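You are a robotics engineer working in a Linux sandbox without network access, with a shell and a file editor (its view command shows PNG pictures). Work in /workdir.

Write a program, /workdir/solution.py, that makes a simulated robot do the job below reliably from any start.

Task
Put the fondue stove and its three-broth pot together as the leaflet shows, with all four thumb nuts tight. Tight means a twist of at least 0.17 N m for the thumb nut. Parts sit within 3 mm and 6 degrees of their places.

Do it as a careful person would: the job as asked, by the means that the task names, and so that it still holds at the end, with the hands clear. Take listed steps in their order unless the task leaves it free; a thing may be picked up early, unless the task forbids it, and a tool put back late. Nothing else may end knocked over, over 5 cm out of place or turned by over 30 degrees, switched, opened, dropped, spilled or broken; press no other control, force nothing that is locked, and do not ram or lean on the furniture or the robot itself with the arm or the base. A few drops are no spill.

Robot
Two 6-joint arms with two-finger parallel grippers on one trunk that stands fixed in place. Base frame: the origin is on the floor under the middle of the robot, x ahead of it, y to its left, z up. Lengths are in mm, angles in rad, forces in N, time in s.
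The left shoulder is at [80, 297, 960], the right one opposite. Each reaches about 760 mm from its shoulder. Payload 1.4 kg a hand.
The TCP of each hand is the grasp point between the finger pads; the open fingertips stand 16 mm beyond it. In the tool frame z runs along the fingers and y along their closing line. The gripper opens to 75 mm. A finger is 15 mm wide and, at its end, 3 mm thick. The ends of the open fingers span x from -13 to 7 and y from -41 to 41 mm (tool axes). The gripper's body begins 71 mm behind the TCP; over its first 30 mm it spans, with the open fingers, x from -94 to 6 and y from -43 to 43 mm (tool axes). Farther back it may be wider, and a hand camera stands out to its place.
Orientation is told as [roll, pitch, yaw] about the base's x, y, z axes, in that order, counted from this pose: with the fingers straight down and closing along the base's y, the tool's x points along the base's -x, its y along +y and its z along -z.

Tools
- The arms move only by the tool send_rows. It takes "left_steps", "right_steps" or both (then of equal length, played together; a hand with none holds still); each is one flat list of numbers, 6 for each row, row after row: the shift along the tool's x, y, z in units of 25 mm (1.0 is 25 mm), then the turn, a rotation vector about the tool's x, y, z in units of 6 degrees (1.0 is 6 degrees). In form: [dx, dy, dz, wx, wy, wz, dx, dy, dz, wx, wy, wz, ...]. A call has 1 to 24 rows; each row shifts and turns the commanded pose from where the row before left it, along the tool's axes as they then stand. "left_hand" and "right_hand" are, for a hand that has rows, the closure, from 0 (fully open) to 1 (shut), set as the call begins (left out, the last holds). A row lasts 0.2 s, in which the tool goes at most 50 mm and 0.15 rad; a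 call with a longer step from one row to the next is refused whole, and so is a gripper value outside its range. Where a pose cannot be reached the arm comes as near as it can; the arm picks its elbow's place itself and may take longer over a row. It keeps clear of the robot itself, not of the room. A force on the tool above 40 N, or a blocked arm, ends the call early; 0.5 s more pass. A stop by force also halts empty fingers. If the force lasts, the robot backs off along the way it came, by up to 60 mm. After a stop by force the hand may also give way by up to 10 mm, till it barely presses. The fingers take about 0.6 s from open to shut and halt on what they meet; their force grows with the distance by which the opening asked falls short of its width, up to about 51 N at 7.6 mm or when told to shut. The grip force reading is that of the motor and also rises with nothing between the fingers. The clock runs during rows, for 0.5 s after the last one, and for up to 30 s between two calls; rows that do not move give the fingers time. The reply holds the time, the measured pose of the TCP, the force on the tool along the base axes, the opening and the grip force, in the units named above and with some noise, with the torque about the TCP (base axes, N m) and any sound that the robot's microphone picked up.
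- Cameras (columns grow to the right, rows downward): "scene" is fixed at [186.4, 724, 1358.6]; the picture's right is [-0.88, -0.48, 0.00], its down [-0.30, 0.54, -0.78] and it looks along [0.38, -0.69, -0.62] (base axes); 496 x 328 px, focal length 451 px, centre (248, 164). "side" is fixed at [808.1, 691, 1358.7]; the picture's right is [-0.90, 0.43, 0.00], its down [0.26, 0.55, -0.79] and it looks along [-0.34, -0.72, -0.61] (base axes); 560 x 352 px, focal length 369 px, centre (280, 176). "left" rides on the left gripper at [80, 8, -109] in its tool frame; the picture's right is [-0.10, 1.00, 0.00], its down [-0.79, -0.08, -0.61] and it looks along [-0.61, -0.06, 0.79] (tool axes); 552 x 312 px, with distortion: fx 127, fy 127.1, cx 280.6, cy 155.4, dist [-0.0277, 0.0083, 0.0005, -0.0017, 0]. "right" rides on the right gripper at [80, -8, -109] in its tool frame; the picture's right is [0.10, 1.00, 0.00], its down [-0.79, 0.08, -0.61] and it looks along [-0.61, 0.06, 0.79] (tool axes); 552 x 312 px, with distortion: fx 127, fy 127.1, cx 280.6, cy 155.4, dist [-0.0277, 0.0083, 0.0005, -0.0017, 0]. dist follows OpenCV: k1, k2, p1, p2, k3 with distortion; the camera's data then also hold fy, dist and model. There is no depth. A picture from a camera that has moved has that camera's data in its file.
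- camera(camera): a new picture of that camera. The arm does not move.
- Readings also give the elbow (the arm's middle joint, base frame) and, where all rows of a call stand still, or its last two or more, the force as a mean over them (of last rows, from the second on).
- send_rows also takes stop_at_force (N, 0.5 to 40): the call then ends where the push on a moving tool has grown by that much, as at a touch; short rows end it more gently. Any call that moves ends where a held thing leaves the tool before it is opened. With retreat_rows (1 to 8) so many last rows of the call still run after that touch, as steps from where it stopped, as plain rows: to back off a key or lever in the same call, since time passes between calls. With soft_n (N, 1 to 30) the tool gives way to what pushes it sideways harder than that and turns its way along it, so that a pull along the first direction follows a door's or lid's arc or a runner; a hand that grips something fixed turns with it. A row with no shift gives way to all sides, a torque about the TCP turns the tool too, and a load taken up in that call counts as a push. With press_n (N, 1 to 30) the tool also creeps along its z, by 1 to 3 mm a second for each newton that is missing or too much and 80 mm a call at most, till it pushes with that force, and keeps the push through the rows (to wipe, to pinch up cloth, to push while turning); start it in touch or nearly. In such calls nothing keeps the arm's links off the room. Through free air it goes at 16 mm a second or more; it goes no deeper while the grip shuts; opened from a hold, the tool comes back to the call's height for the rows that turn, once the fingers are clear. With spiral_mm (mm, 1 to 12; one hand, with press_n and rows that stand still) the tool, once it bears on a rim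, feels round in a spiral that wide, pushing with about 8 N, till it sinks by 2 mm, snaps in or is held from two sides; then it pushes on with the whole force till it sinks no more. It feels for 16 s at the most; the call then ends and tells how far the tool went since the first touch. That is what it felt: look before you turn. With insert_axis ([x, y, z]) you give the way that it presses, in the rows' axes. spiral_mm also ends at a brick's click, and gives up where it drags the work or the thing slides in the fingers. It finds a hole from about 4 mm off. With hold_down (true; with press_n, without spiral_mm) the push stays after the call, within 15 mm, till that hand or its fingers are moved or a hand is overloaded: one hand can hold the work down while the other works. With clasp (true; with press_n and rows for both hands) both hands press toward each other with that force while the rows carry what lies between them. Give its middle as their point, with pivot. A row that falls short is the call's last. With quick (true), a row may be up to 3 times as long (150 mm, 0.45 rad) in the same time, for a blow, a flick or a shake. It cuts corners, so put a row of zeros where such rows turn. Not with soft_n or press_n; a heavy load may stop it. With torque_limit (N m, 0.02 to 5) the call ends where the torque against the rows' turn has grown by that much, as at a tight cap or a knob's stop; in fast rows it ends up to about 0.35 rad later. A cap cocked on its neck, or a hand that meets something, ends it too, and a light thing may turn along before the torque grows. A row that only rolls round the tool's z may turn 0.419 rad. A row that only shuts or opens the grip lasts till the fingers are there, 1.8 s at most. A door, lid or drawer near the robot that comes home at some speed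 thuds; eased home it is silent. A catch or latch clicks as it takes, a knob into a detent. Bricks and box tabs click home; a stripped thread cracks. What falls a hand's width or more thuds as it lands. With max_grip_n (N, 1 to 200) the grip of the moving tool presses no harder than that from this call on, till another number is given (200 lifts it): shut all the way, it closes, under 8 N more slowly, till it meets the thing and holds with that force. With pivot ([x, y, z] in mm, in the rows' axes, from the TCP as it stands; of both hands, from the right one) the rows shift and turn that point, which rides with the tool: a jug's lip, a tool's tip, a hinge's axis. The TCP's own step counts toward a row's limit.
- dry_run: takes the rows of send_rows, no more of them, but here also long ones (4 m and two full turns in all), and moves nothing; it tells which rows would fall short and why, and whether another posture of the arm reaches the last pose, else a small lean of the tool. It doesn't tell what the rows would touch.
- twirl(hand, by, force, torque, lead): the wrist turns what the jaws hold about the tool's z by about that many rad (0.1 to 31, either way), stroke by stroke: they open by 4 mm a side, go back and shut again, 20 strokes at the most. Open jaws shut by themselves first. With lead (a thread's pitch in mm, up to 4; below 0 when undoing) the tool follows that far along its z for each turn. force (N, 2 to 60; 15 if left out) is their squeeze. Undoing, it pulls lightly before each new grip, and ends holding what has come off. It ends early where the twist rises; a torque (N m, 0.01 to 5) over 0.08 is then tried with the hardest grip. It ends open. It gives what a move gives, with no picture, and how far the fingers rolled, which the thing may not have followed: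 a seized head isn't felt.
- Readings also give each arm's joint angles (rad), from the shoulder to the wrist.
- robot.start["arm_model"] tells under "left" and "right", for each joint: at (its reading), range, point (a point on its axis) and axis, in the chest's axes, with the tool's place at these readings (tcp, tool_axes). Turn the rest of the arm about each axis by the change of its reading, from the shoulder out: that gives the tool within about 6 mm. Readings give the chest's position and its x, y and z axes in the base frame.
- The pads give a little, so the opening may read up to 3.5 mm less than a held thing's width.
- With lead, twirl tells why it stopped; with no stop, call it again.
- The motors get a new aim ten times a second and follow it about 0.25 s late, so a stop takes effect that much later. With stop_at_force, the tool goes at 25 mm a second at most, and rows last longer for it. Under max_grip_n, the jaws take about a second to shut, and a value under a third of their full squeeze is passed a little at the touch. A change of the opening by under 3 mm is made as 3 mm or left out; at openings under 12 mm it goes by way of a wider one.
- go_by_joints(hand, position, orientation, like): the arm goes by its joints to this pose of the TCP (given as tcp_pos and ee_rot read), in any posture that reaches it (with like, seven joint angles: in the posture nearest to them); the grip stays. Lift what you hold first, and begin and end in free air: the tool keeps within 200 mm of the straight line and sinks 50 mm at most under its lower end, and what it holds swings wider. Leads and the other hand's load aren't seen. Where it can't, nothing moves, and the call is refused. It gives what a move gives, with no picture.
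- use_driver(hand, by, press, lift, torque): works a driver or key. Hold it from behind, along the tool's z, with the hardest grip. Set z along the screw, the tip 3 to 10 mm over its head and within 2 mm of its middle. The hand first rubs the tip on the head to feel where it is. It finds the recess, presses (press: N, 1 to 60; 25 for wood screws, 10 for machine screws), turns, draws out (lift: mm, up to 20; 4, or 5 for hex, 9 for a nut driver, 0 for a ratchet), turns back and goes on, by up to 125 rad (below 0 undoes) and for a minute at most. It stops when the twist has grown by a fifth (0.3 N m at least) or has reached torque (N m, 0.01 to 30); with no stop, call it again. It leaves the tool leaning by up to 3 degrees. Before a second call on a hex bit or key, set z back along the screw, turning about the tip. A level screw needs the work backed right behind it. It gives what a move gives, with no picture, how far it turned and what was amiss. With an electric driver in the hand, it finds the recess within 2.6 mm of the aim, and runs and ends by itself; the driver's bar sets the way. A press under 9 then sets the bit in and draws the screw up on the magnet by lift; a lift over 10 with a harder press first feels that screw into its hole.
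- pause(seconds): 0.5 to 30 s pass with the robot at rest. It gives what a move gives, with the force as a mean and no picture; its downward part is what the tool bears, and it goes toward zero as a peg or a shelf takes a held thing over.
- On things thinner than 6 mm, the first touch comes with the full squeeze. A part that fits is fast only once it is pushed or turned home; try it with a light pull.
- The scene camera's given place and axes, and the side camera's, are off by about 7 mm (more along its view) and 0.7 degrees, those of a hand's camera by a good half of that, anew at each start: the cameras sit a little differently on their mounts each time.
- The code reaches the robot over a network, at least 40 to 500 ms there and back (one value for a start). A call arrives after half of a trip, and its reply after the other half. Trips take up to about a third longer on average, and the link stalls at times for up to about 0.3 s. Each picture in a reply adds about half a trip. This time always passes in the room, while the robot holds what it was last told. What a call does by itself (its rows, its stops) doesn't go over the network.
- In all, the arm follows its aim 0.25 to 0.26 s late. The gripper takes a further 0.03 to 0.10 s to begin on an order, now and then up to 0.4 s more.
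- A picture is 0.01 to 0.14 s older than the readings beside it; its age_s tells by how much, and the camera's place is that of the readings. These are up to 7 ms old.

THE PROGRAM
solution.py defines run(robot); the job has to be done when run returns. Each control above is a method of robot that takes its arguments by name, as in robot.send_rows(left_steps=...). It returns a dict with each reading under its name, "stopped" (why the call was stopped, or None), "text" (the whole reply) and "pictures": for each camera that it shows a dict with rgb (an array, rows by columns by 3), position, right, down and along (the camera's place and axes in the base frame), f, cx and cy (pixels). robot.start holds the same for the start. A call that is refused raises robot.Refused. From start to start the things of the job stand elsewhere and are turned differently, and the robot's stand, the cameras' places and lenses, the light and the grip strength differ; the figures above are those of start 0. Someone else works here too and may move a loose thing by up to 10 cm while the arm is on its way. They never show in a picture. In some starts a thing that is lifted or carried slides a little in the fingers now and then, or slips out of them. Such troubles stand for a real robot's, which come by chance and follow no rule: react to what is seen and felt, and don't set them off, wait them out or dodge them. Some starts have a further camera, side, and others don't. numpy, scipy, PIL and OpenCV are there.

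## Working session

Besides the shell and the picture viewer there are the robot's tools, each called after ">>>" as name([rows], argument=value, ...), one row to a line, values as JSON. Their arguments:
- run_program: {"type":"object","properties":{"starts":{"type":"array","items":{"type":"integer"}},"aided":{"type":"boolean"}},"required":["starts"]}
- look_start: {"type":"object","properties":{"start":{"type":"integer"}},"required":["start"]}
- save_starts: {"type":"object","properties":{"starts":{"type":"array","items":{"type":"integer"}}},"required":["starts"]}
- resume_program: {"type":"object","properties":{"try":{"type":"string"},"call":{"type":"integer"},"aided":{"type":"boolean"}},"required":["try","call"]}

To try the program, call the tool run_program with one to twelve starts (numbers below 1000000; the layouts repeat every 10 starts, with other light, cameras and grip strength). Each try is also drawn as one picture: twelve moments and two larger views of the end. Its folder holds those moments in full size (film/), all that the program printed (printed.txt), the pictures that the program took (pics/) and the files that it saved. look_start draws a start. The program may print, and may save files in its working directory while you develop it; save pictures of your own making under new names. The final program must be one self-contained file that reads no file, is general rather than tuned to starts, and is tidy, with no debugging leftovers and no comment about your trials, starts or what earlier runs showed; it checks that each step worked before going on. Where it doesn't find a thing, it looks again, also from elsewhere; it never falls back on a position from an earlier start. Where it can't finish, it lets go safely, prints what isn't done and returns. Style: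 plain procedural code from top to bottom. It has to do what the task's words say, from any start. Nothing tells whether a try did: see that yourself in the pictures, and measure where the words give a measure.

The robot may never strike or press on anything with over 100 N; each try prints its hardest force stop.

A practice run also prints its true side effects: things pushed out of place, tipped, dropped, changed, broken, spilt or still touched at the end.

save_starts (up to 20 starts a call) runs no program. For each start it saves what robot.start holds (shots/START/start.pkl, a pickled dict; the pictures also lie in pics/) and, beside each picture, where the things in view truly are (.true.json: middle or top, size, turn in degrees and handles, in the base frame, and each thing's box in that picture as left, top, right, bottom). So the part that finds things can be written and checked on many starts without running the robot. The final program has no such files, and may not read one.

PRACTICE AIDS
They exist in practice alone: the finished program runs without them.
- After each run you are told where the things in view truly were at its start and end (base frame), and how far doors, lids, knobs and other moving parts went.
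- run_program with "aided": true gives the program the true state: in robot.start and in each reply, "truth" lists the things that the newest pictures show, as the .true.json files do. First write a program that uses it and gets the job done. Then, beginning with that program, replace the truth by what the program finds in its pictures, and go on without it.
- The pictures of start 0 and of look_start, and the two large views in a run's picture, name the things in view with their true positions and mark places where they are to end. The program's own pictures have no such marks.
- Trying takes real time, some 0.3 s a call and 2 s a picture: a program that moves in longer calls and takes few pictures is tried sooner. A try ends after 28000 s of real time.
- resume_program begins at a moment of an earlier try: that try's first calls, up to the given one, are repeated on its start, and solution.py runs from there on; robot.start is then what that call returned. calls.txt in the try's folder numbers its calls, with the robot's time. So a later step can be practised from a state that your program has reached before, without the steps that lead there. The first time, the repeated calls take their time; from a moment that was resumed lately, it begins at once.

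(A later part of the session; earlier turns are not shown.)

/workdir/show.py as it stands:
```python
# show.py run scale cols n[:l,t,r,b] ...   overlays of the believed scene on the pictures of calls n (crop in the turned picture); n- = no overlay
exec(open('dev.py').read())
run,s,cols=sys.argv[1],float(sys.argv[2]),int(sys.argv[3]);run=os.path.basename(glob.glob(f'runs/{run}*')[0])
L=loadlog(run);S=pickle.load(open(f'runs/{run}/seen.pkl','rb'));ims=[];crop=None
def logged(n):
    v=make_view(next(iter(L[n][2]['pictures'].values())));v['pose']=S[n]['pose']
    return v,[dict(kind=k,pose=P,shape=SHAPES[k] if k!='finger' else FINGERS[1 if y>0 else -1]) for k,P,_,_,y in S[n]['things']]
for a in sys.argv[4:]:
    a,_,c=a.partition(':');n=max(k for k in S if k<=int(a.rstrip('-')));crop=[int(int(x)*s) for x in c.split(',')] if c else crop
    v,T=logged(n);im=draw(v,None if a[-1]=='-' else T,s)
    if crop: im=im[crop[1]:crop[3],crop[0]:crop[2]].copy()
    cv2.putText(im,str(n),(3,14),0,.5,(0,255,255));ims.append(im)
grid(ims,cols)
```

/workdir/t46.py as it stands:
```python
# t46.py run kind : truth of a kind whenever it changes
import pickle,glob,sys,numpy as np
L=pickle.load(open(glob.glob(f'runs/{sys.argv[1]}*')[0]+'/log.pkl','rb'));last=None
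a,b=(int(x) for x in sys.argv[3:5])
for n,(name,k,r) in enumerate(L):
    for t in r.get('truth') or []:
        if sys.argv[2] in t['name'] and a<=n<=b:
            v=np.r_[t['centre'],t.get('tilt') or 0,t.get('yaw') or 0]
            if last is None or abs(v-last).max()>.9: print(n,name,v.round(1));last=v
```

```bash
cd /workdir && sed -n 1,260p src/g_plan.py
```

```text
# ---------------------------------------------------------------- planning

COURSES = np.arange(36) * 10 * DEG
TILTS = np.arange(0, 71, 5) * DEG
RING_PREMIUM = 2


def skin(shape):
    """Points all over a shape."""
    points = []
    for solid in shape:
        points += [np.linspace(a, b, int(norm(b - a) / 5) + 2) for a, b in solid.get("edges", ())]
        for a, b in zip(solid.get("profile", ())[:-1], solid.get("profile", ())[1:]):
            for radius, z in np.linspace(a, b, int(norm(b - a) / 10) + 2):
                angles = np.linspace(0, 2 * np.pi, int(1.2 * radius) + 5, endpoint=False)
                points.append(solid["at"] + UP * z + radius * heading(angles))
    return np.unique(np.concatenate(points).round(1), axis=0)


SKINS = {kind: skin(shape) for kind, shape in SHAPES.items()}


def hand_blocks(arm, opening, load=None):
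    """The convex solids of a hand, and of the part that it holds, in the tool's frame."""
    blocks = [block(solid["corners"] + (0, side * opening / 2, 0), "blind") for side in (-1, 1) for solid in FINGERS[side]]
    blocks += HAND + HAND_CAMERA[SIDES[arm["name"]]]
    if load:
        points = apply(load["offset"], SKINS[load["kind"]])
        ways = np.array(np.meshgrid(*[(-1, 0, 1)] * 3)).reshape(3, -1).T @ load["offset"][:3, :3].T
        blocks.append(block(points[np.unique((points @ ways.T).argmax(0))], "blind"))
    return blocks


def clearances(poses, blocks, things, far=25.0):
    """How near the blocks come, at each of the poses, to each of the things; far at the most."""
    result = np.full((len(poses), len(things)), far)
    corners = np.concatenate([solid["corners"] for solid in blocks])
    low, high = corners.min(0) - far, corners.max(0) + far
    floor = (poses[:, 2, :3] @ corners.T).min(1) + poses[:, 2, 3] - far
    for k, thing in enumerate(things):
        points = apply(pose_of(thing), SKINS[thing["kind"]])
        near = np.flatnonzero((floor < points[:, 2].max()) & (norm(poses[:, :2, 3] - points[:, :2].mean(0)) < 330))
        local = ((points - poses[near, None, :3, 3]) @ poses[near, :3, :3]).astype(np.float32)
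        rows, columns = np.nonzero(np.all((local > low) & (local < high), -1) & (points[:, 2] > floor[near, None]))
        local = local[rows, columns].T
        apart = np.min([(solid["planes"][:, :3] @ local + solid["planes"][:, 3:]).max(0) for solid in blocks], 0)
        np.minimum.at(result[:, k], near[rows], apart)
    return result


def strain(arm, poses):
    """The cost of the arm's posture for each of the poses: it grows near full stretch and near the joints' stops."""
    cost = np.full(poses.shape[:-2], np.inf)
    near = norm(poses[..., :3, 3] - 240 * poses[..., :3, 2] - arm["points"][1]) < 620
    if near.any():
        angles, miss = solve(arm, poses[near])
        _, points, axes = forward(arm, angles)
        upper, lower = (np.cross(points[:, k + 1] - points[:, k], axes[:, 1]) for k in (1, 2))
        slack = norm(upper) + norm(lower) - norm(upper + lower)
        room = np.minimum(angles - arm["range"][0], arm["range"][1] - angles).min(1) / DEG
        cost[near] = np.where((miss < 0.3) & (slack > 6) & (room > 3), 12 * np.exp(-slack / 16) + 3 * np.exp(-room / 8), np.inf)
    return cost


def trespass(poses, blocks):
    """The cost of coming near the table or the robot's stand, or of reaching out beyond the patch where the parts lay."""
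    corners = np.concatenate([solid["corners"] for solid in blocks[2:3] + blocks[5:6] + HAND + blocks[8:10]])
    world = poses[:, None, :3, 3] + corners @ np.swapaxes(poses[:, :3, :3], 1, 2)
    low, high = WORLD["patch"]
    beyond = np.max([3 * (low[1] + 15 - world[..., 1]), world[..., 1] - high[1] - 40, world[..., 0] - high[0]], (0, 2))
    height = world[..., 2].min(1) - TABLE
    off_stand = np.maximum(world[..., 0] - 190, world[..., 2] - 970).min(1) > 0
    tips = (poses[:, 2, :3] @ np.r_[blocks[0]["corners"], blocks[3]["corners"]].T).min(1) + poses[:, 2, 3] - TABLE
    return np.where((height > 8) & (tips > 0.3) & off_stand, 0.03 * np.maximum(beyond, 0) + 3 * np.exp(-height / 8), np.inf)


def room_needed(thing, own):
    """Small parts that stand loose are given a wide berth; the part in question and the stove need less."""
    return -1.0 if thing is own else 0.0 if on_stove(thing) else 7.0 if thing["kind"] == "leg" else 3.0


def on_stove(part):
    return part["kind"] == "base" or part["carrier"] is PARTS[0]


def pose_costs(arm, poses, opening, things, own, rise):
    """What it costs to come down by rise to each of the poses; infinite where the hand would touch something."""
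    cost = np.maximum(strain(arm, poses), strain(arm, shifted(poses, UP * rise)))
    blocks, possible = hand_blocks(arm, opening), np.isfinite(cost)
    apart = np.min([clearances(shifted(poses[possible], UP * z), blocks, things) for z in (0, 18, 40)], 0)
    spare = apart - [room_needed(thing, own) for thing in things]
    weights = np.array([2 if thing is own else 4 for thing in things])
    cost[possible] += trespass(poses[possible], blocks) + np.where(spare > 0, weights * np.exp(-np.abs(spare) / 4), np.inf).sum(1)
    return cost


def grips_of(grip, tilts=TILTS):
    """The ways to hold a part, as TCP poses in its frame: by course, tilt and side."""
    course, tilt, side = np.meshgrid(COURSES, tilts, [-1, 1] if "wall" in grip else [0], indexing="ij")
    bite = 16 - min((grip["top"] - grip["low"]) / 2, 14)
    place = np.stack([-bite * np.sin(tilt) - np.cos(tilt), side * grip.get("wall", 0),
                      grip["low"] + 16 * np.cos(tilt) + 7 * np.abs(np.sin(tilt))], -1)
    return frame(axes=rot(np.multiply.outer(course, UP))) @ frame(place, aimed(0, tilt))


def hooks_of(edge, top):
    """The TCP's poses round a point on the table, with the shut fingertips just behind an edge that lies so far beyond it.

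    A hand that lies flat reaches farthest; rolled, it keeps its camera off the table."""
    course, tilt, roll = np.meshgrid(COURSES, TILTS, np.radians([0, -55, 55]), indexing="ij")
    slope = np.tan(tilt + np.abs(roll) / 7)
    depth = np.clip(10 / (slope + 0.1), 3, 7)
    tip = np.stack([edge + 5 + depth * slope, 0 * tilt, top - depth], -1)
    corner = np.stack([0 * roll + 7, -3.8 * np.sign(roll), 0 * roll + 16], -1)
    hand = frame(tip, aimed(0, tilt) @ rot(np.multiply.outer(roll, UP))) @ frame(-corner)
    return frame(axes=rot(np.multiply.outer(course, UP))) @ hand


HOLDS = {kind: grips_of(grip) for kind, grip in GRIPS.items()}
LYING_HOLDS = grips_of(dict(low=52, top=63), np.radians([-80, -70, -60, -50, -40, -30, 30, 40, 50, 55, 60, 65]))
OTHER_END = frame((0, 0, 80), rot((np.pi, 0, 0)))


def lying(part):
    return part["kind"] in LYING and abs(pose_of(part)[2, 2]) < 0.6


def upside_down(part):
    """Both faces of a nut look alike, but its thread starts at one only: the wrong way up, it slides down its rod."""
    return part["kind"] == "nut" and on_stove(part) and norm(np.abs(part["offset"][:3, 3]) - (67, 67, NUT_DOWN - 2)) < 5.2


def known_parts(*but):
    return [part for part in PARTS if part["found"] and not any(part is other for other in but)]


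def repetition(poses):
    """The cost of poses that are like those already tried for this step."""
    return sum(2 * np.exp(-(norm((poses - tried)[..., :3, 3]) / 25) ** 2 - (norm((poses - tried)[..., :3, 2]) / 0.25) ** 2)
               for tried in WORLD["tried"])


def pick_costs(part, holds, opening=None):
    """By arm, the cost of each way to take hold of a part where it is."""
    poses = pose_of(part) @ holds
    extra = 0.6 * (160 * DEG - lean_of(poses)) ** 2 + repetition(poses)
    return {name: pose_costs(arm, poses, opening or GRIPS[part["kind"]]["opening"], known_parts(), part, 45) + extra
            for name, arm in ARMS.items()}


def place_costs(part, holds, goal, rise):
    """By arm, the cost of each way to hold a part at a goal."""
    return {name: pose_costs(arm, goal @ holds, GRIPS[part["kind"]]["opening"], known_parts(part), part, rise)
            for name, arm in ARMS.items()}


def least(costs):
    return min(cost.min() for cost in costs.values())


def cheapest(plans):
    return min(plans, key=lambda plan: plan["cost"], default={"cost": np.inf})


def best_of(poses, cost):
    return poses[np.unravel_index(cost.argmin(), cost.shape)]


def best_transfer(part, holds, picks, places, goal, period):
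    """The cheapest grip that serves at both ends; the goal may be turned by any multiple of the period."""
    plans = []
    for name, place in places.items():
        for turn in range(0, len(COURSES), max(period // 10, 1)):
            cost = picks[name] + np.roll(place, -turn, 0)
            plans.append({"cost": cost.min(), "move": "park", "part": part, "arm": ARMS[name], "grip": best_of(holds, cost),
                          "goal": goal @ upright(0, 0, 0, COURSES[turn])})
    return cheapest(plans)


def resampled(track, marks, wanted):
    return np.stack([np.interp(wanted, marks, angles) for angles in track.T], 1)


def paced(arm, track, pace):
    """The same track of joint angles in steps of at most so many mm."""
    poses = tool(arm, track)
    steps = gap(poses[1:], poses[:-1])
    marks = np.r_[0, np.cumsum(np.maximum(norm(steps[:, :3]), 280 * norm(steps[:, 3:])) + 1e-6)]
    return resampled(track, marks, np.linspace(0, marks[-1], int(marks[-1] / pace) + 2)[1:])


def hazards(arm, poses):
    """What it costs a hand to pass through each of the poses.

    A part is best carried low, over the bare table and away from its edges, where a fall does the least harm."""
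    part, margin = arm["load"], 6.5 if arm["load"] else 4
    blocks = hand_blocks(arm, max(arm["width"], arm["opening"]), part)
    spare = clearances(poses, blocks, known_parts(part), 6.25 * margin).min(1)
    cost = 0.1 * np.minimum(strain(arm, poses), 10) + np.minimum(trespass(poses, blocks), 500) / 30
    if part:
        places = (poses @ part["offset"])[:, :3, 3]
        height = (poses[:, 2, :3] @ blocks[-1]["corners"].T).min(1) + poses[:, 2, 3] - TABLE
        cost += 0.0012 * np.maximum(height, 0) + 0.004 * np.maximum(outside(places) + reach_of(part), 0)
        cost += 0.12 * np.exp(-np.maximum(room_round(places, part) - reach_of(part), 0) / 20)
        spare = np.minimum(spare, 1.2 * height)
    return cost + 5 * (np.exp(-spare / margin) - np.exp(-6.25))


def low_way(arm, start, goal):
    """The cheapest chain of poses through a grid that spreads to both sides of the straight way, and up."""
    climb = (goal - start)[2, 3]
    steps = int(round(climb / 20))
    line = np.concatenate([[start], between([start, shifted(goal, -climb * UP)], 20)])
    cells = np.stack(np.meshgrid(range(len(line)), range(-7, 8), range(min(steps, 0), max(steps, 0) + 7)), -1).reshape(-1, 3)
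    aside = heading(bearing((goal - start)[:3, 3]) + 90 * DEG)
    poses = shifted(line[cells[:, 0]], 20 * (cells[:, 1:2] * aside + cells[:, 2:] * UP))
    cost, pairs = 0.03 + hazards(arm, poses), cKDTree(cells).query_pairs(1.8, output_type="ndarray").T
    graph = sparse.csr_matrix((norm(cells[pairs[0]] - cells[pairs[1]]) * cost[pairs].mean(0), tuple(pairs)), (len(cells),) * 2)
    first, last = (norm(cells - cell).argmin() for cell in ((0, 0, 0), (len(line) - 1, 0, steps)))
    onward, chain = sparse.csgraph.dijkstra(graph, False, last, True)[1], [first]
    while chain[-1] != last:
        chain.append(onward[chain[-1]])
    poses = np.concatenate([poses[chain[:-1]], [goal]])
    poses[1:-1, :3, 3] = (poses[:-2] + 2 * poses[1:-1] + poses[2:])[:, :3, 3] / 4
    return list(poses)


def high_way(arm, start, goal, rise, pull):
    """Up, over and down again; the high part is drawn toward the shoulder by pull."""
    top = max(start[2, 3], goal[2, 3]) + rise
    ends = [[pose, shifted(pose, UP * min(top - pose[2, 3], 90 - pull / 2)),
             shifted(pose, UP * (top - pose[2, 3]) + pull * heading(bearing(arm["points"][0] - pose[:3, 3])))]
            for pose in (start, goal)]
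    return ends[0] + ends[1][::-1]


def route(arm, goal):
    """A track of joint angles to the goal, as clear of the parts as can be. What is out of reach on the way is cut short."""
    start, last, best = tool(arm), solve(arm, goal)[0], (np.inf, None)
    ways = [(0, low_way(arm, start, shifted(goal, 12 * UP)) + [goal])] if arm["load"] else []
    ways += [(0.004 * (rise + pull), high_way(arm, start, goal, rise, pull))
             for rise in (0, 30, 60, 100, 150, 200) for pull in (0, 50, 110)]
    for cost, way in ways:
        if cost < best[0]:
            track, miss = solve(arm, between(way, 15), arm["angles"])
            track = np.vstack([arm["angles"], track[miss < 1], last])
            cost += hazards(arm, tool(arm, paced(arm, track, 15))).sum() + 0.1 * np.sum(miss >= 1)
            best = min(best, (cost, track), key=lambda pair: pair[0])
    return paced(arm, best[1], 20 if arm["load"] else 30)


def room_round(places, *but):
    """How far places on the table are from the nearest part."""
    return cKDTree(np.concatenate([apply(pose_of(other), SKINS[other["kind"]])[:, :2]
                                   for other in known_parts(*but)])).query(places[:, :2])[0]


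def outside(places):
    """How far places lie outside the patch where the parts lay; nothing is known of what stands there."""
```

```bash
cd /workdir && sed -n 261,495p src/g_plan.py
```

```text
    return (places[:, :2] @ WORLD["hull"][:, :2].T + WORLD["hull"][:, 2]).max(1)


def free_spots(part, reach, cost_of):
    """A few places on the table with so much room round them, well apart and the cheapest first."""
    spots = lattice(*WORLD["patch"], 10)[:, :2]
    spots = spots[outside(spots) < -0.7 * reach]
    room = room_round(spots, part) - reach
    costs = np.where(room > 8, cost_of(spots) + 3 * np.exp(-room / 30), np.inf)
    chosen = []
    while len(chosen) < 8 and np.isfinite(costs.min()):
        chosen.append(spots[costs.argmin()])
        costs[norm(spots - chosen[-1]) < 55] = np.inf
    return [np.r_[spot, 0] for spot in chosen]


def reach_of(part):
    return norm(SKINS[part["kind"]][:, :2]).max()


def stretch_cost(spots, costs, easy=400):
    """A rough cost for getting at spots with the arm that has the best of the given costs."""
    arm = ARMS[min(costs, key=lambda name: costs[name].min())]
    return ((norm(spots - arm["points"][0, :2]) - easy) / 150) ** 2


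def best_relay(part, picks, places, goal):
    """The cheapest way to set a part down at a spot from which another grip takes it on to its goal.

    A nut may also rest on the ring: up there a hand can lie flatter than on the table, and so reaches farther with it."""
    holds, period, plans = HOLDS[part["kind"]], KINDS[part["kind"]]["period"], []
    spots = free_spots(part, reach_of(part), lambda spots: stretch_cost(spots, picks) + stretch_cost(spots, places))
    if part["kind"] == "nut":
        spots += list(apply(pose_of(named("ring")[0]), 66.5 * heading(COURSES[::9])) * [1, 1, 0] + NUT_DOWN * UP)
    for spot in spots:
        there = place_costs(part, holds, shifted(STANDING, spot), 45)
        for turn in range(period // 10 or 1):
            turned = {name: np.roll(cost, -turn, 0) for name, cost in there.items()}
            plans.append(best_transfer(part, holds, picks, turned, upright(*spot, COURSES[turn]) @ STANDING, period))
            plans[-1]["cost"] += best_transfer(part, holds, turned, places, goal, period)["cost"] + 1 + RING_PREMIUM * (spot[2] > 0)
    return cheapest(plans)


def due_seat():
    return next((seat for seat in WORLD["seats"] if not seat["done"]), WORLD["seats"][-1])


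def place_of(seat):
    """The pose that a seat asks of its part; in a stack, as near to the stove's axis as the part below allows."""
    pose = pose_of(PARTS[0]) @ seat["offset"]
    if seat["on"] != "base":
        pose[:2, 3] += 0.7 * (pose_of(named(seat["on"])[0]) - pose)[:2, 3]
    return pose


def best_hook(part):
    """The cheapest way to hook the fingertips into a hollow part, or behind a fallen leg, and pull it nearer."""
    facts, pulls = GRIPS[part["kind"]], -45 * heading(COURSES)
    hooks = hooks_of(2, facts["width"]) if lying(part) else hooks_of(facts["width"] / 2 - facts["wall"], facts["top"])
    hooks = inv(pose_of(part)) @ upright(*middle_of(part)[:2], TABLE) @ hooks
    room = np.min([room_round(middle_of(part) + share * pulls, part) for share in (0.5, 1)], 0)
    room -= KINDS[part["kind"]]["foot"] + 15 * lying(part)
    plans = []
    for name, cost in pick_costs(part, hooks, 3).items():
        nearer = pulls @ heading(bearing(ARMS[name]["points"][0] - middle_of(part)))
        cost = cost + np.where((room > 8) & (nearer > 25), 10 - nearer / 10, np.inf)[:, None, None] + [0, 2, 2]
        grip = best_of(hooks, cost)
        press = -5 * UP * (lean_of(pose_of(part) @ grip) < 123 * DEG)
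        plans.append({"cost": cost.min(), "move": "shove", "part": part, "arm": ARMS[name], "grip": grip,
                      "path": [press, press + 1.1 * pulls[cost.min((1, 2)).argmin()]]})
    return cheapest(plans)


def best_toppling(nut):
    """The cheapest way to push over a nut that stands on its rim; if that can be, so that its lower face comes on top."""
    plans = []
    for side in (1, -1):
        way = side * heading(bearing(pose_of(nut)[:3, 2]))
        poses = frame(middle_of(nut) - 19 * way + 5 * UP, aimed(COURSES[:, None], TILTS)) @ frame((-4, 0, -16))
        grips, push = inv(pose_of(nut)) @ poses, 30 * way + 4 * UP
        extra = 3 * (1 - side) + 30 * np.exp(-room_round(middle_of(nut) + 25 * way[None], nut)[0] / 8)
        for name, cost in pick_costs(nut, grips, 3).items():
            cost = cost + pose_costs(ARMS[name], shifted(poses, push), 3, known_parts(nut), nut, 40) + extra
            plans.append({"cost": cost.min(), "move": "shove", "part": nut, "arm": ARMS[name], "grip": best_of(grips, cost), "path": [push]})
    return cheapest(plans)


def best_laying(nut):
    """The cheapest way to take a nut off its rod and stand it on its rim, with room to push it over."""
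    holds = HOLDS["nut"]
    picks, plans = pick_costs(nut, holds), []
    for spot in free_spots(nut, 35, lambda spots: stretch_cost(spots, picks, 360)):
        for goal in (upright(*spot, yaw) @ LYING["nut"] for yaw in COURSES[::3]):
            places = {name: cost + 20 * np.abs((goal @ holds)[..., 2, 1]) for name, cost in place_costs(nut, holds, goal, 45).items()}
            plans.append(best_transfer(nut, holds, picks, places, goal, 0))
    return cheapest(plans)


def swung(part, grips, slant):
    """A part's pose after jaws that shut aslant have turned it about the place where they hold it."""
    pivots = frame((pose_of(part) @ grips)[..., :3, 3])
    return pivots @ upright(0, 0, 0, slant) @ inv(pivots) @ pose_of(part)


def best_righting(leg):
    """The cheapest way to stand a fallen leg up; failing that, to lay it where and how that can be done."""
    ways = []
    for end in (np.eye(4), OTHER_END):
        for slant in np.radians([0, -20, 20, -40, 40]):
            holds = inv(pose_of(leg)) @ swung(leg, end @ LYING_HOLDS, slant) @ end @ LYING_HOLDS
            costs = pick_costs(leg, holds, GRIPS["leg"]["opening"] + 40 * abs(slant))
            ways.append(({name: cost + 6 * abs(slant) for name, cost in costs.items()}, {"end": end, "slant": slant}))
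    picks = min((costs for costs, _ in ways), key=least)
    stands = [shifted(STANDING, spot) for spot in free_spots(leg, 14, lambda spots: stretch_cost(spots, picks, 520))]
    stands = [(place_costs(leg, LYING_HOLDS, goal, 45), goal) for goal in stands]
    plans = [{**best_transfer(leg, LYING_HOLDS, costs, *stand, 0), **way} for costs, way in ways for stand in stands]
    for spot in free_spots(leg, 42, lambda spots: stretch_cost(spots, picks, 330))[:4] if cheapest(plans)["cost"] > 12 else ():
        goals = [upright(*spot, yaw) @ LYING["leg"] for yaw in COURSES[::3]]
        there = [place_costs(leg, LYING_HOLDS, goal, 45) for goal in goals]
        onward = [cheapest(best_transfer(leg, LYING_HOLDS, costs, *stand, 0) for stand in stands)["cost"] for costs in there]
        for k, goal in enumerate(goals):
            plan = cheapest({**best_transfer(leg, LYING_HOLDS, costs, there[k], goal, 360), **way} for costs, way in ways)
            plans.append({**plan, "cost": plan["cost"] + min(onward[k], onward[k - 6]) + 3})
    return cheapest(plans)


def best_move(parts, seat):
    """The cheapest next move of one of the parts toward a seat: straight there, by way of the table or nearer on a hook."""
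    if lying(parts[0]):
        plan = cheapest(map(best_righting if seat["kind"] == "leg" else best_toppling, parts))
        return plan if plan["cost"] < 25 or seat["kind"] == "nut" else cheapest([plan, *map(best_hook, parts)])
    if upside_down(parts[0]):
        return best_laying(parts[0])
    kind, goal = seat["kind"], place_of(seat)
    places = {name: cost + strain(ARMS[name], goal @ HOLDS[kind])
              for name, cost in place_costs(parts[0], HOLDS[kind], goal, seat["entry"] + 18).items()}
    picks = [pick_costs(part, HOLDS[kind]) for part in parts]
    plan = cheapest({**best_transfer(part, HOLDS[kind], costs, places, goal, KINDS[kind]["period"]), "move": "fit"}
                    for part, costs in zip(parts, picks))
    costs, part = min(zip(picks, parts), key=lambda pair: least(pair[0]))
    if plan["cost"] > 8 and np.isfinite(least(costs)):
        plan = cheapest([plan, best_relay(part, costs, places, goal)])
    if least(costs) > 8 and "wall" in GRIPS[kind] and not on_stove(part):
        plan = cheapest([plan, best_hook(part)])
    return plan


def best_clearing(parts, seat):
    """The cheapest way to take away a small part that stands in the way of the next move."""
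    hindrances = []
    for other in known_parts(*parts):
        if not on_stove(other) and not lying(other) and KINDS[other["kind"]]["foot"] < 30:
            other["found"] = False
            hindrances.append((best_move(parts, seat), other))
            other["found"] = True
    plans = []
    for freed, other in sorted(hindrances, key=lambda pair: pair[0]["cost"])[:2]:
        if not np.isfinite(freed["cost"]):
            break
        holds, offset = HOLDS[other["kind"]], other["offset"]
        picks = pick_costs(other, holds)
        busy = [middle_of(other), middle_of(freed["part"]), freed.get("goal", offset)[:3, 3]]
        for spot in free_spots(other, reach_of(other), lambda spots: stretch_cost(spots, picks)
                               + sum(20 * np.exp(-norm(spots - place[:2]) / 60) for place in busy))[:4]:
            goal = other["offset"] = shifted(STANDING, spot)
            plans.append(best_transfer(other, holds, picks, place_costs(other, holds, goal, 45), goal, 0))
            plans[-1]["cost"] = 0.5 * plans[-1]["cost"] + best_move(parts, seat)["cost"]
            other["offset"] = offset
    return cheapest(plans)


def best_parking(arm):
    """The pose on the table in which a hand can most easily leave what it holds."""
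    part = arm["load"]
    spots = free_spots(part, reach_of(part), lambda spots: ((norm(spots - arm["points"][0, :2]) - 450) / 150) ** 2)
    goals = np.array([part["came_from"]] + [upright(*spot, yaw) @ STANDING for spot in spots for yaw in COURSES])
    cost = pose_costs(arm, goals @ inv(part["offset"]), GRIPS[part["kind"]]["opening"], known_parts(part), part, 45)
    return goals[(cost + 2 * (np.arange(len(goals)) > 0)).argmin()]


def turning_pose(nut):
    """The pose at which the fingers take a nut on its rod, however far down it is."""
    return shifted(pose_of(nut), UP * (NUT_DOWN + 2.5 - nut["offset"][2, 3]))


def best_strokes(nut):
    """The arm, the first grip and the angle of the strokes that turn a nut on its rod farthest for the least cost."""
    plans, poses = [], turning_pose(nut) @ HOLDS["nut"]
    for name, cost in place_costs(nut, HOLDS["nut"], turning_pose(nut), 33).items():
        room = clearances(poses.reshape(-1, 4, 4), HAND + HAND_CAMERA[SIDES[name]], known_parts()).min(1)
        cost = cost + 15 * np.maximum(7 - room, 0).reshape(cost.shape)
        for count in range(3, 14):
            along = np.array([np.roll(cost, k, 0) for k in range(count)])
            total = (along.mean(0) + along.max(0)) / 2 + 35 / count + 3 * TILTS[:, None] ** 4 + repetition(poses) / 2
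            plans.append({"cost": total.min(), "arm": ARMS[name], "span": COURSES[count - 1], "grip": best_of(HOLDS["nut"], total)})
    return cheapest(plans)


# ---------------------------------------------------------------- getting about

# Where the hands wait: x, y, z, course and tilt in degrees.
HOMES = {"left": (270, 420, 1020, 15, 12), "right": (290, -320, 1020, 0, 12)}


def station(x, y, z, course, tilt):
    return frame((x, y, z), aimed(course * DEG, tilt * DEG))


def lead(arm, goal, opening=None):
    """Takes a hand to a pose in free air."""
    for _ in range(3):
        follow({arm["name"]: route(arm, goal)}, opening=opening)
        if norm(gap(goal, tool(arm)) * LEVER) < 40:
            return
    check(False, f"the {arm['name']} hand falls short")


def send_home(arm):
    home = station(*HOMES[arm["name"]])
    if norm(gap(home, tool(arm)) * LEVER) > 40:
        lead(arm, home)


def travel(arm, goal, opening=None):
    """Takes a hand to a pose in free air; the other hand goes out of its way first, unless it grips something."""
    for other in ARMS.values():
        if other is not arm and other["opening"] > 0:
            send_home(other)
    lead(arm, goal, opening)


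def rise(arm, height):
    """Lifts a hand straight up, as far as it can follow."""
    poses = shifted(tool(arm), np.outer(np.linspace(height, 0, 8), UP))
    glide({arm["name"]: [poses[np.argmax(solve(arm, poses, arm["angles"])[1] < 1)]]}, pace=12)
```

```bash
cd /workdir && python show.py 025_start114 2 1 474 474- 2>&1 | tail -3; python t46.py 025_start114 leg 469 482 2>&1 | tail -12 | cut -c1-200
```

```text
480 send_rows [661. -27. 750.  90.  89.]
480 send_rows [ 641.  -60.  798.    0. -107.]
480 send_rows [ 639. -194.  798.    0.  153.]
480 send_rows [ 507.  -57.  798.    0. -120.]
481 send_rows [661. -27. 750.  90.  89.]
481 send_rows [ 641.  -60.  798.    0. -107.]
481 send_rows [ 639. -194.  798.    0.  153.]
481 send_rows [ 507.  -57.  798.    0. -120.]
482 send_rows [661. -27. 750.  90.  89.]
482 send_rows [ 641.  -60.  798.    0. -107.]
482 send_rows [ 639. -194.  798.    0.  153.]
482 send_rows [ 507.  -57.  798.    0. -120.]
```

View /workdir/v/m.png

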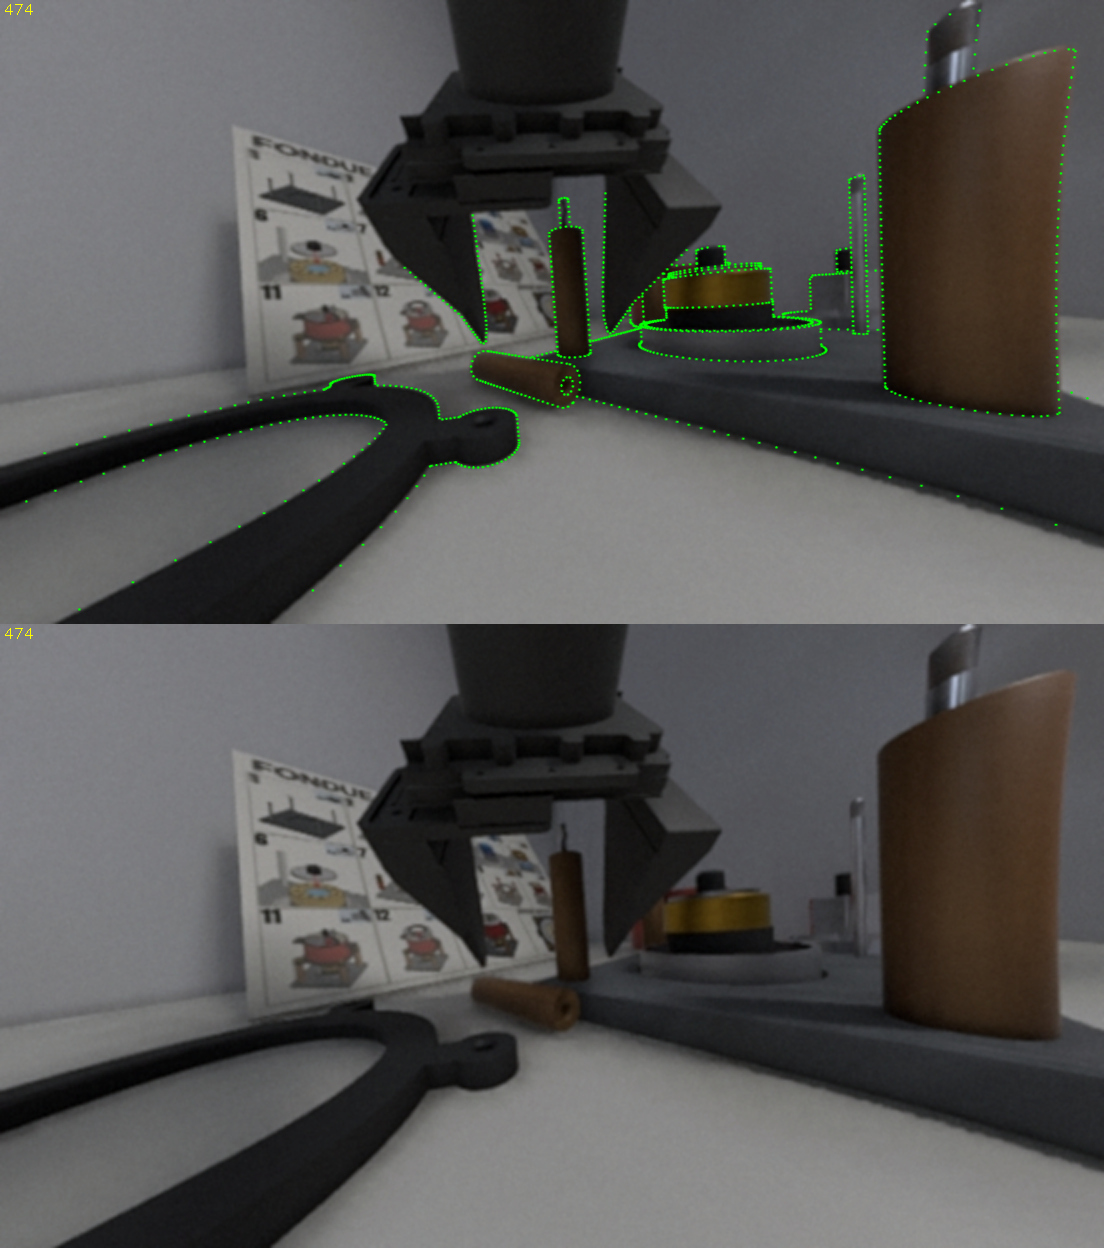

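```bash
cd /workdir && cat src/a_math.py src/b0_solids.py src/b1_shapes.py src/b2_kinds.py
```

```text
import cv2
import numpy as np
from scipy import ndimage, sparse
from scipy.spatial import ConvexHull, cKDTree
from scipy.spatial.transform import Rotation

# ---------------------------------------------------------------- frames

DEG = np.pi / 180
UP = np.array([0.0, 0.0, 1.0])
TABLE = 740.0
FINGERS_DOWN = np.diag([-1.0, 1.0, -1.0])


def check(condition, trouble):
    if not condition:
        raise RuntimeError(trouble)


def rot(vector):
    vector = np.array(vector, float)
    return Rotation.from_rotvec(vector.reshape(-1, 3)).as_matrix().reshape(vector.shape + (3,))


def rotvec(matrix):
    return Rotation.from_matrix(matrix[..., :3, :3]).as_rotvec()


def frame(position=(0, 0, 0), axes=np.eye(3)):
    position = np.asarray(position, float)
    pose = np.zeros(np.broadcast_shapes(position.shape[:-1], axes.shape[:-2]) + (4, 4))
    pose[..., :3, :3], pose[..., :3, 3], pose[..., 3, 3] = axes, position, 1
    return pose


def squared(axes):
    u, _, vt = np.linalg.svd(np.column_stack(axes))
    return u @ vt


def upright(x, y, z, yaw=0.0):
    return frame((x, y, z), rot(UP * yaw))


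def inv(pose):
    return np.linalg.inv(pose)


def apply(pose, points):
    return np.asarray(points, float) @ pose[:3, :3].T + pose[:3, 3]


def nudged(pose, step):
    """The pose shifted by step[:3] and turned about its own origin by step[3:], in base axes."""
    return frame(pose[..., :3, 3] + step[..., :3], rot(step[..., 3:]) @ pose[..., :3, :3])


def gap(pose, other):
    """The step that nudges other onto pose."""
    turn = pose[..., :3, :3] @ np.swapaxes(other[..., :3, :3], -1, -2)
    return np.concatenate([pose[..., :3, 3] - other[..., :3, 3], rotvec(turn)], -1)


def shifted(pose, shift):
    return frame(pose[..., :3, 3] + shift, pose[..., :3, :3])


def skew(vector):
    return np.cross(np.eye(3), vector)


def adjoint(pose):
    """Takes a small shift and turn in a pose's own axes to the same motion about the base frame's origin."""
    axes = pose[:3, :3]
    return np.block([[axes, skew(pose[:3, 3]) @ axes], [np.zeros((3, 3)), axes]])


def yaw_of(pose):
    return np.arctan2(pose[1, 0] - pose[0, 1], pose[0, 0] + pose[1, 1])


def lean_of(pose):
    return np.arccos(np.clip(pose[..., 2, 2], -1, 1))


def wrap(angle, period=2 * np.pi):
    return (angle + period / 2) % period - period / 2


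def norm(vectors):
    return np.linalg.norm(vectors, axis=-1)


def unit(vectors):
    return vectors / np.maximum(norm(vectors), 1e-9)[..., None]


def heading(angle):
    return np.stack([np.cos(angle), np.sin(angle), np.zeros_like(angle, float)], -1)


def bearing(vectors):
    return np.arctan2(vectors[..., 1], vectors[..., 0])


def aimed(course, tilt):
    """The tool's axes with the jaws closing level and the fingers leaning by tilt toward the course."""
    course, tilt = np.broadcast_arrays(course, tilt)
    return rot(np.multiply.outer(course, UP)) @ rot(np.multiply.outer(tilt, [0, -1, 0])) @ FINGERS_DOWN

# ---------------------------------------------------------------- shapes
# A look has a colour, on a table of brightness 160, and spreads of log brightness and of two hues.
# The first four are vague: they may be brighter or darker than what lies beside them.

LOOKS = {"unknown": ((100, 100, 100), (9, 9, 9)), "blind": ((100, 100, 100), (9, 9, 9)),
         "mirror": ((105, 105, 112), (0.9, 0.07, 0.09)), "rod": ((105, 105, 112), (0.9, 0.07, 0.09)),
         "table": ((160, 160, 157), (0.6, 0.06, 0.08)), "black": ((30, 30, 31), (0.5, 0.12, 0.12)),
         "finger": ((40, 40, 40), (0.5, 0.12, 0.12)), "slate": ((82, 85, 90), (0.4, 0.06, 0.07)),
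         "steel": ((108, 108, 115), (0.55, 0.05, 0.07)), "shade": ((44, 44, 47), (0.9, 0.06, 0.08)),
         "pit": ((10, 10, 10), (0.8, 0.15, 0.15)),
         "dim": ((84, 84, 91), (0.55, 0.05, 0.07)), "blue": ((42, 72, 118), (0.6, 0.25, 0.35)),
         "paste": ((65, 140, 205), (0.5, 0.2, 0.25)), "brass": ((108, 85, 37), (0.6, 0.12, 0.22)),
         "wood": ((108, 81, 57), (0.5, 0.1, 0.14)), "hole": ((45, 32, 18), (0.9, 0.3, 0.4)),
         "red": ((100, 47, 45), (0.5, 0.35, 0.2)), "cream": ((120, 114, 99), (0.5, 0.07, 0.08))}
LOOK = {name: k for k, name in enumerate(LOOKS)}
VAGUE = np.arange(len(LOOKS)) < 4
COLOURS, SPREADS = np.array(list(LOOKS.values())).swapaxes(0, 1)


def lathe(profile, looks, at=(0, 0)):
    """A turned solid: its profile of (radius, height) runs outward below and upward outside."""
    profile = np.array(profile, float)
    low, high = profile[:, 1].min(), profile[:, 1].max()
    at = np.array([at[0], at[1], 0.0])
    circles = profile[:-1] if np.all(profile[0] == profile[-1]) else profile
    return {"profile": profile, "at": at, "circles": circles[circles[:, 0] > 0],
            "looks": np.array([LOOK[name] for name in looks]),
            "middle": at + UP * (low + high) / 2, "reach": np.hypot(profile[:, 0].max(), (high - low) / 2)}


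def block(corners, look):
    """A convex solid round its corners."""
    corners = np.array(corners, float)
    hull = ConvexHull(corners)
    edges = [corners[np.delete(face, j)] for k, face in enumerate(hull.simplices)
             for j, other in enumerate(hull.neighbors[k])
             if other > k and hull.equations[k, :3] @ hull.equations[other, :3] < 0.9999]
    middle = corners.mean(0)
    return {"planes": np.unique(hull.equations.round(6), axis=0), "edges": edges, "corners": corners,
            "looks": np.array([LOOK[look]]), "middle": middle, "reach": norm(corners - middle).max()}


def slab(middle, half, look, yaw=0.0):
    signs = np.array([(x, y, z) for x in (-1, 1) for y in (-1, 1) for z in (-1, 1)])
    return block(apply(upright(*middle, yaw), signs * half), look)


def mirrored(corners, side, look):
    return [block([(x, side * y, z) for x, y, z in corners], look)]


CORNERS = np.array([(67.0, 67.0), (67.0, -67.0), (-67.0, 67.0), (-67.0, -67.0)])
BLADE = [(x, y, z) for x, z in ((0, 0), (60.8, 0), (65.2, 4.4), (65.2, 64), (0, 64)) for y in (-1, 1)]
SHAPES = {
    "base": [slab((0, 0, 9), (87.5, 87.5, 9), "slate"), lathe([(48.5, 18.05), (0, 18.05)], ["mirror"])]
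            + [lathe([(3, 18), (3, 119), (0, 119)], ["rod"] * 2, corner) for corner in CORNERS],
    "dish": [lathe([(0, 0), (47, 0), (47, 20), (44, 20), (44, 4), (34, 4), (34, 10.5), (30.7, 10), (30.7, 4), (0, 4)],
                   ["mirror", "mirror", "steel", "shade", "shade", "shade", "steel", "shade", "shade"])],
    "cup": [lathe([(0, 0), (29, 0), (29, 28), (26, 28), (26, 4), (0, 4)], ["black"] * 3 + ["pit"] * 2)],
    "tin": [lathe([(0, 0), (25, 0), (25, 37), (21.3, 38), (0, 38)], ["blue", "blue", "blue", "paste"])],
    "cover": [lathe([(26, 0), (29, 0), (29, 19), (13.3, 19), (13.3, 16), (26, 16), (26, 0)], ["brass"] * 6)],
    "snuffer": [lathe([(7.8, 8.7), (7.8, 22), (0, 22)], ["black"] * 2),
                lathe([(0, 0), (12, 0), (12, 4), (25, 7), (25, 8.4), (0, 8.8)], ["dim"] * 3 + ["steel"] * 2)],
    "leg": [lathe([(4.4, 0), (10.3, 0), (10.8, 0.5), (10.8, 79.5), (10.3, 80), (4.4, 80), (4.4, 0)], ["wood"] * 5 + ["hole"])],
    "ring": [lathe([(57, 0), (76.3, 0), (76.3, 10), (57, 10), (57, 0)], ["black"] * 4)]
            + [lathe([(4, 0), (12.5, 0), (12.5, 10), (4, 10), (4, 0)], ["black"] * 4, corner) for corner in CORNERS]
            + [slab((*0.84 * corner, 5), (7, 7, 5), "black", bearing(corner)) for corner in CORNERS],
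    "nut": [lathe([(3, 0), (11.3, 0), (12.5, 1.2), (12.5, 11.8), (11.3, 13), (3, 13), (3, 0)], ["brass"] * 5 + ["hole"])],
    "pot": [lathe([(0, 0), (55, 0), (55, 7), (66, 7), (70, 12), (70, 90), (67.5, 90), (67, 11), (0, 11)],
                  ["red"] * 6 + ["cream"] * 2)]
           + [slab((side * 84, 0, 69), (16, 15, 5), "black") for side in (-1, 1)],
    "divider": [lathe([(0, 67), (8.6, 67), (8.6, 96), (0, 96)], ["black"] * 3)]
               + [block(apply(upright(0, 0, 0, turn), BLADE), "mirror") for turn in np.radians([0, 120, 240])],
    "guard": [lathe([(63, 0), (66, 0), (66, 7.5), (72, 9), (47, 13), (47, 23), (43.5, 23), (43.5, 7.5), (63, 7.5), (63, 0)],
                    ["rod"] * 3 + ["mirror"] * 4 + ["rod"] * 2)],
}
FINGER_TIP = [(7, 0, 16), (7, 2.3, 16), (-4, 0, 16), (-4, 2, 16), (-16, 0, 3.6), (-16, 2, 3.6)]
FINGER_WAIST = [(7, 0, -10.7), (7, 7.2, -10.7), (-25.3, 0, -10.7), (-25.3, 3, -10.7)]
FINGER_ROOT = [(7, 0, -48), (7, 22.7, -48), (-49, 0, -48), (-49, 10, -48)]
FINGER_MOUNT = [(x, y, z) for x in (9, -90) for y in (-2, 28) for z in (-46, -75)]
FINGER_HULL = FINGER_MOUNT + [(x, y, 22) for x in (12, -12) for y in (-5, 9)]
FINGERS = {side: mirrored(FINGER_TIP + FINGER_WAIST, side, "finger") + mirrored(FINGER_WAIST + FINGER_ROOT, side, "finger")
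           + mirrored(FINGER_MOUNT, side, "blind") for side in (-1, 1)}
FINGER_BLINDS = {side: mirrored(FINGER_HULL, side, "blind") for side in (-1, 1)}
HAND = [slab((-43, 0, -80), (53, 50, 23), "blind"), slab((-43, 0, -150), (34, 34, 50), "blind")]
HAND_CAMERA = {side: [block(apply(frame((86.7, 8 * side, -117.7), rot((0, -0.66, 0))), slab((0, 0, 0), (15, 15, 15), "blind")["corners"]),
                            "blind"), slab((40, 5 * side, -118), (50, 12, 9), "blind")] for side in (-1, 1)}

# foot: radius on the table; period: degrees after which it looks the same (0: round);
# sure, likely: the scores that count as a find in one picture and in several.
KINDS = {
    "base": dict(count=1, foot=87, period=90, sure=0.42, likely=0.3),
    "pot": dict(count=1, foot=63, period=180, sure=0.27, likely=0.22),
    "ring": dict(count=1, foot=75, period=90, sure=0.45, likely=0.35),
    "tin": dict(count=1, foot=25, period=0, sure=0.4, likely=0.3),
    "cover": dict(count=1, foot=29, period=0, sure=0.4, likely=0.3),
    "cup": dict(count=1, foot=29, period=0, sure=0.46, likely=0.33),
    "snuffer": dict(count=1, foot=25, period=0, sure=0.5, likely=0.3),
    "dish": dict(count=1, foot=45, period=0, sure=0.4, likely=0.24),
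    "guard": dict(count=1, foot=72, period=0, sure=0.4, likely=0.22),
    "leg": dict(count=4, foot=11, period=0, sure=0.4, likely=0.27),
    "nut": dict(count=4, foot=12, period=0, sure=0.4, likely=0.3),
    "divider": dict(count=1, foot=20, period=120, sure=0.4, likely=0.28),
}
ROOM = (230, -640), (870, 540)

# width: what lies between the pads; opening: on the way there; low, top: the heights between which the pads hold;
# wall: for a part that is held by its wall, that wall's radius.
GRIPS = {
    "base": dict(width=6, opening=30, low=42, top=70),
    "dish": dict(width=3, opening=17, low=8, top=20, wall=45.5),
    "cup": dict(width=58, opening=75, low=11, top=28),
    "tin": dict(width=50, opening=67, low=27, top=38),
    "cover": dict(width=58, opening=75, low=3, top=19),
    "snuffer": dict(width=15, opening=33, low=10, top=22),
    "leg": dict(width=22, opening=42, low=45, top=80),
    "ring": dict(width=18.5, opening=36, low=1.5, top=10, wall=66),
    "nut": dict(width=25, opening=42, low=1.5, top=13),
    "pot": dict(width=4, opening=22, low=58, top=90, wall=68.5),
    "divider": dict(width=17, opening=35, low=74, top=96),
    "guard": dict(width=4, opening=20, low=15, top=23, wall=45),
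}

# The leaflet's steps in order. height: of the part's place above the table; entry: how far above that place it first
# meets its seat; rim: the radius at which it does; play: the room that the seat leaves; yaw: its turn on the base;
# bevel: the height of a bevel at its foot that leads it in; drop: how far above its place it is let go;
# blur: how poorly it shows in the fingers; stack: the parts that then have to lie within limit of the stove's axis.
SEATS = {
    "dish": dict(on="base", height=12, entry=6, rim=47, play=1.5),
    "cup": dict(on="dish", height=16, entry=6.5, rim=29, play=1.5),
    "tin": dict(on="cup", height=20, entry=24, rim=25, play=1),
    "cover": dict(on="tin", height=44, entry=14, rim=26, play=1),
    "snuffer": dict(on="cover", height=59, entry=4, rim=12, play=1.2, blur=2,
                    stack=("cover", "tin", "snuffer"), limit=2.1),
    "leg": dict(on="base", height=18, entry=101, rim=4, play=1.2),
    "ring": dict(on="base", height=98, entry=21, rim=80, play=0.8),
    "nut": dict(on="base", height=114, entry=5, rim=3, play=0.2),
    "pot": dict(on="ring", height=100, entry=8, rim=55, play=1.8, yaw=90 * DEG, stack=("pot",), limit=1.3),
    "divider": dict(on="pot", height=112, entry=79, rim=50, play=1.2, bevel=4.5, drop=4.5),
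    "guard": dict(on="pot", height=183, entry=8, rim=60, play=1.5, drop=3, blur=2, stack=("guard",), limit=2.3),
}
NUT_DOWN = 108.0  # the height of a nut that bears on the ring
TWIST = 0.33  # N m; well above what counts as tight, as the joints' friction shows in the reading
SLIPPING_TWIST = 0.24  # N m; asked for once the pads must be slipping round a nut
```

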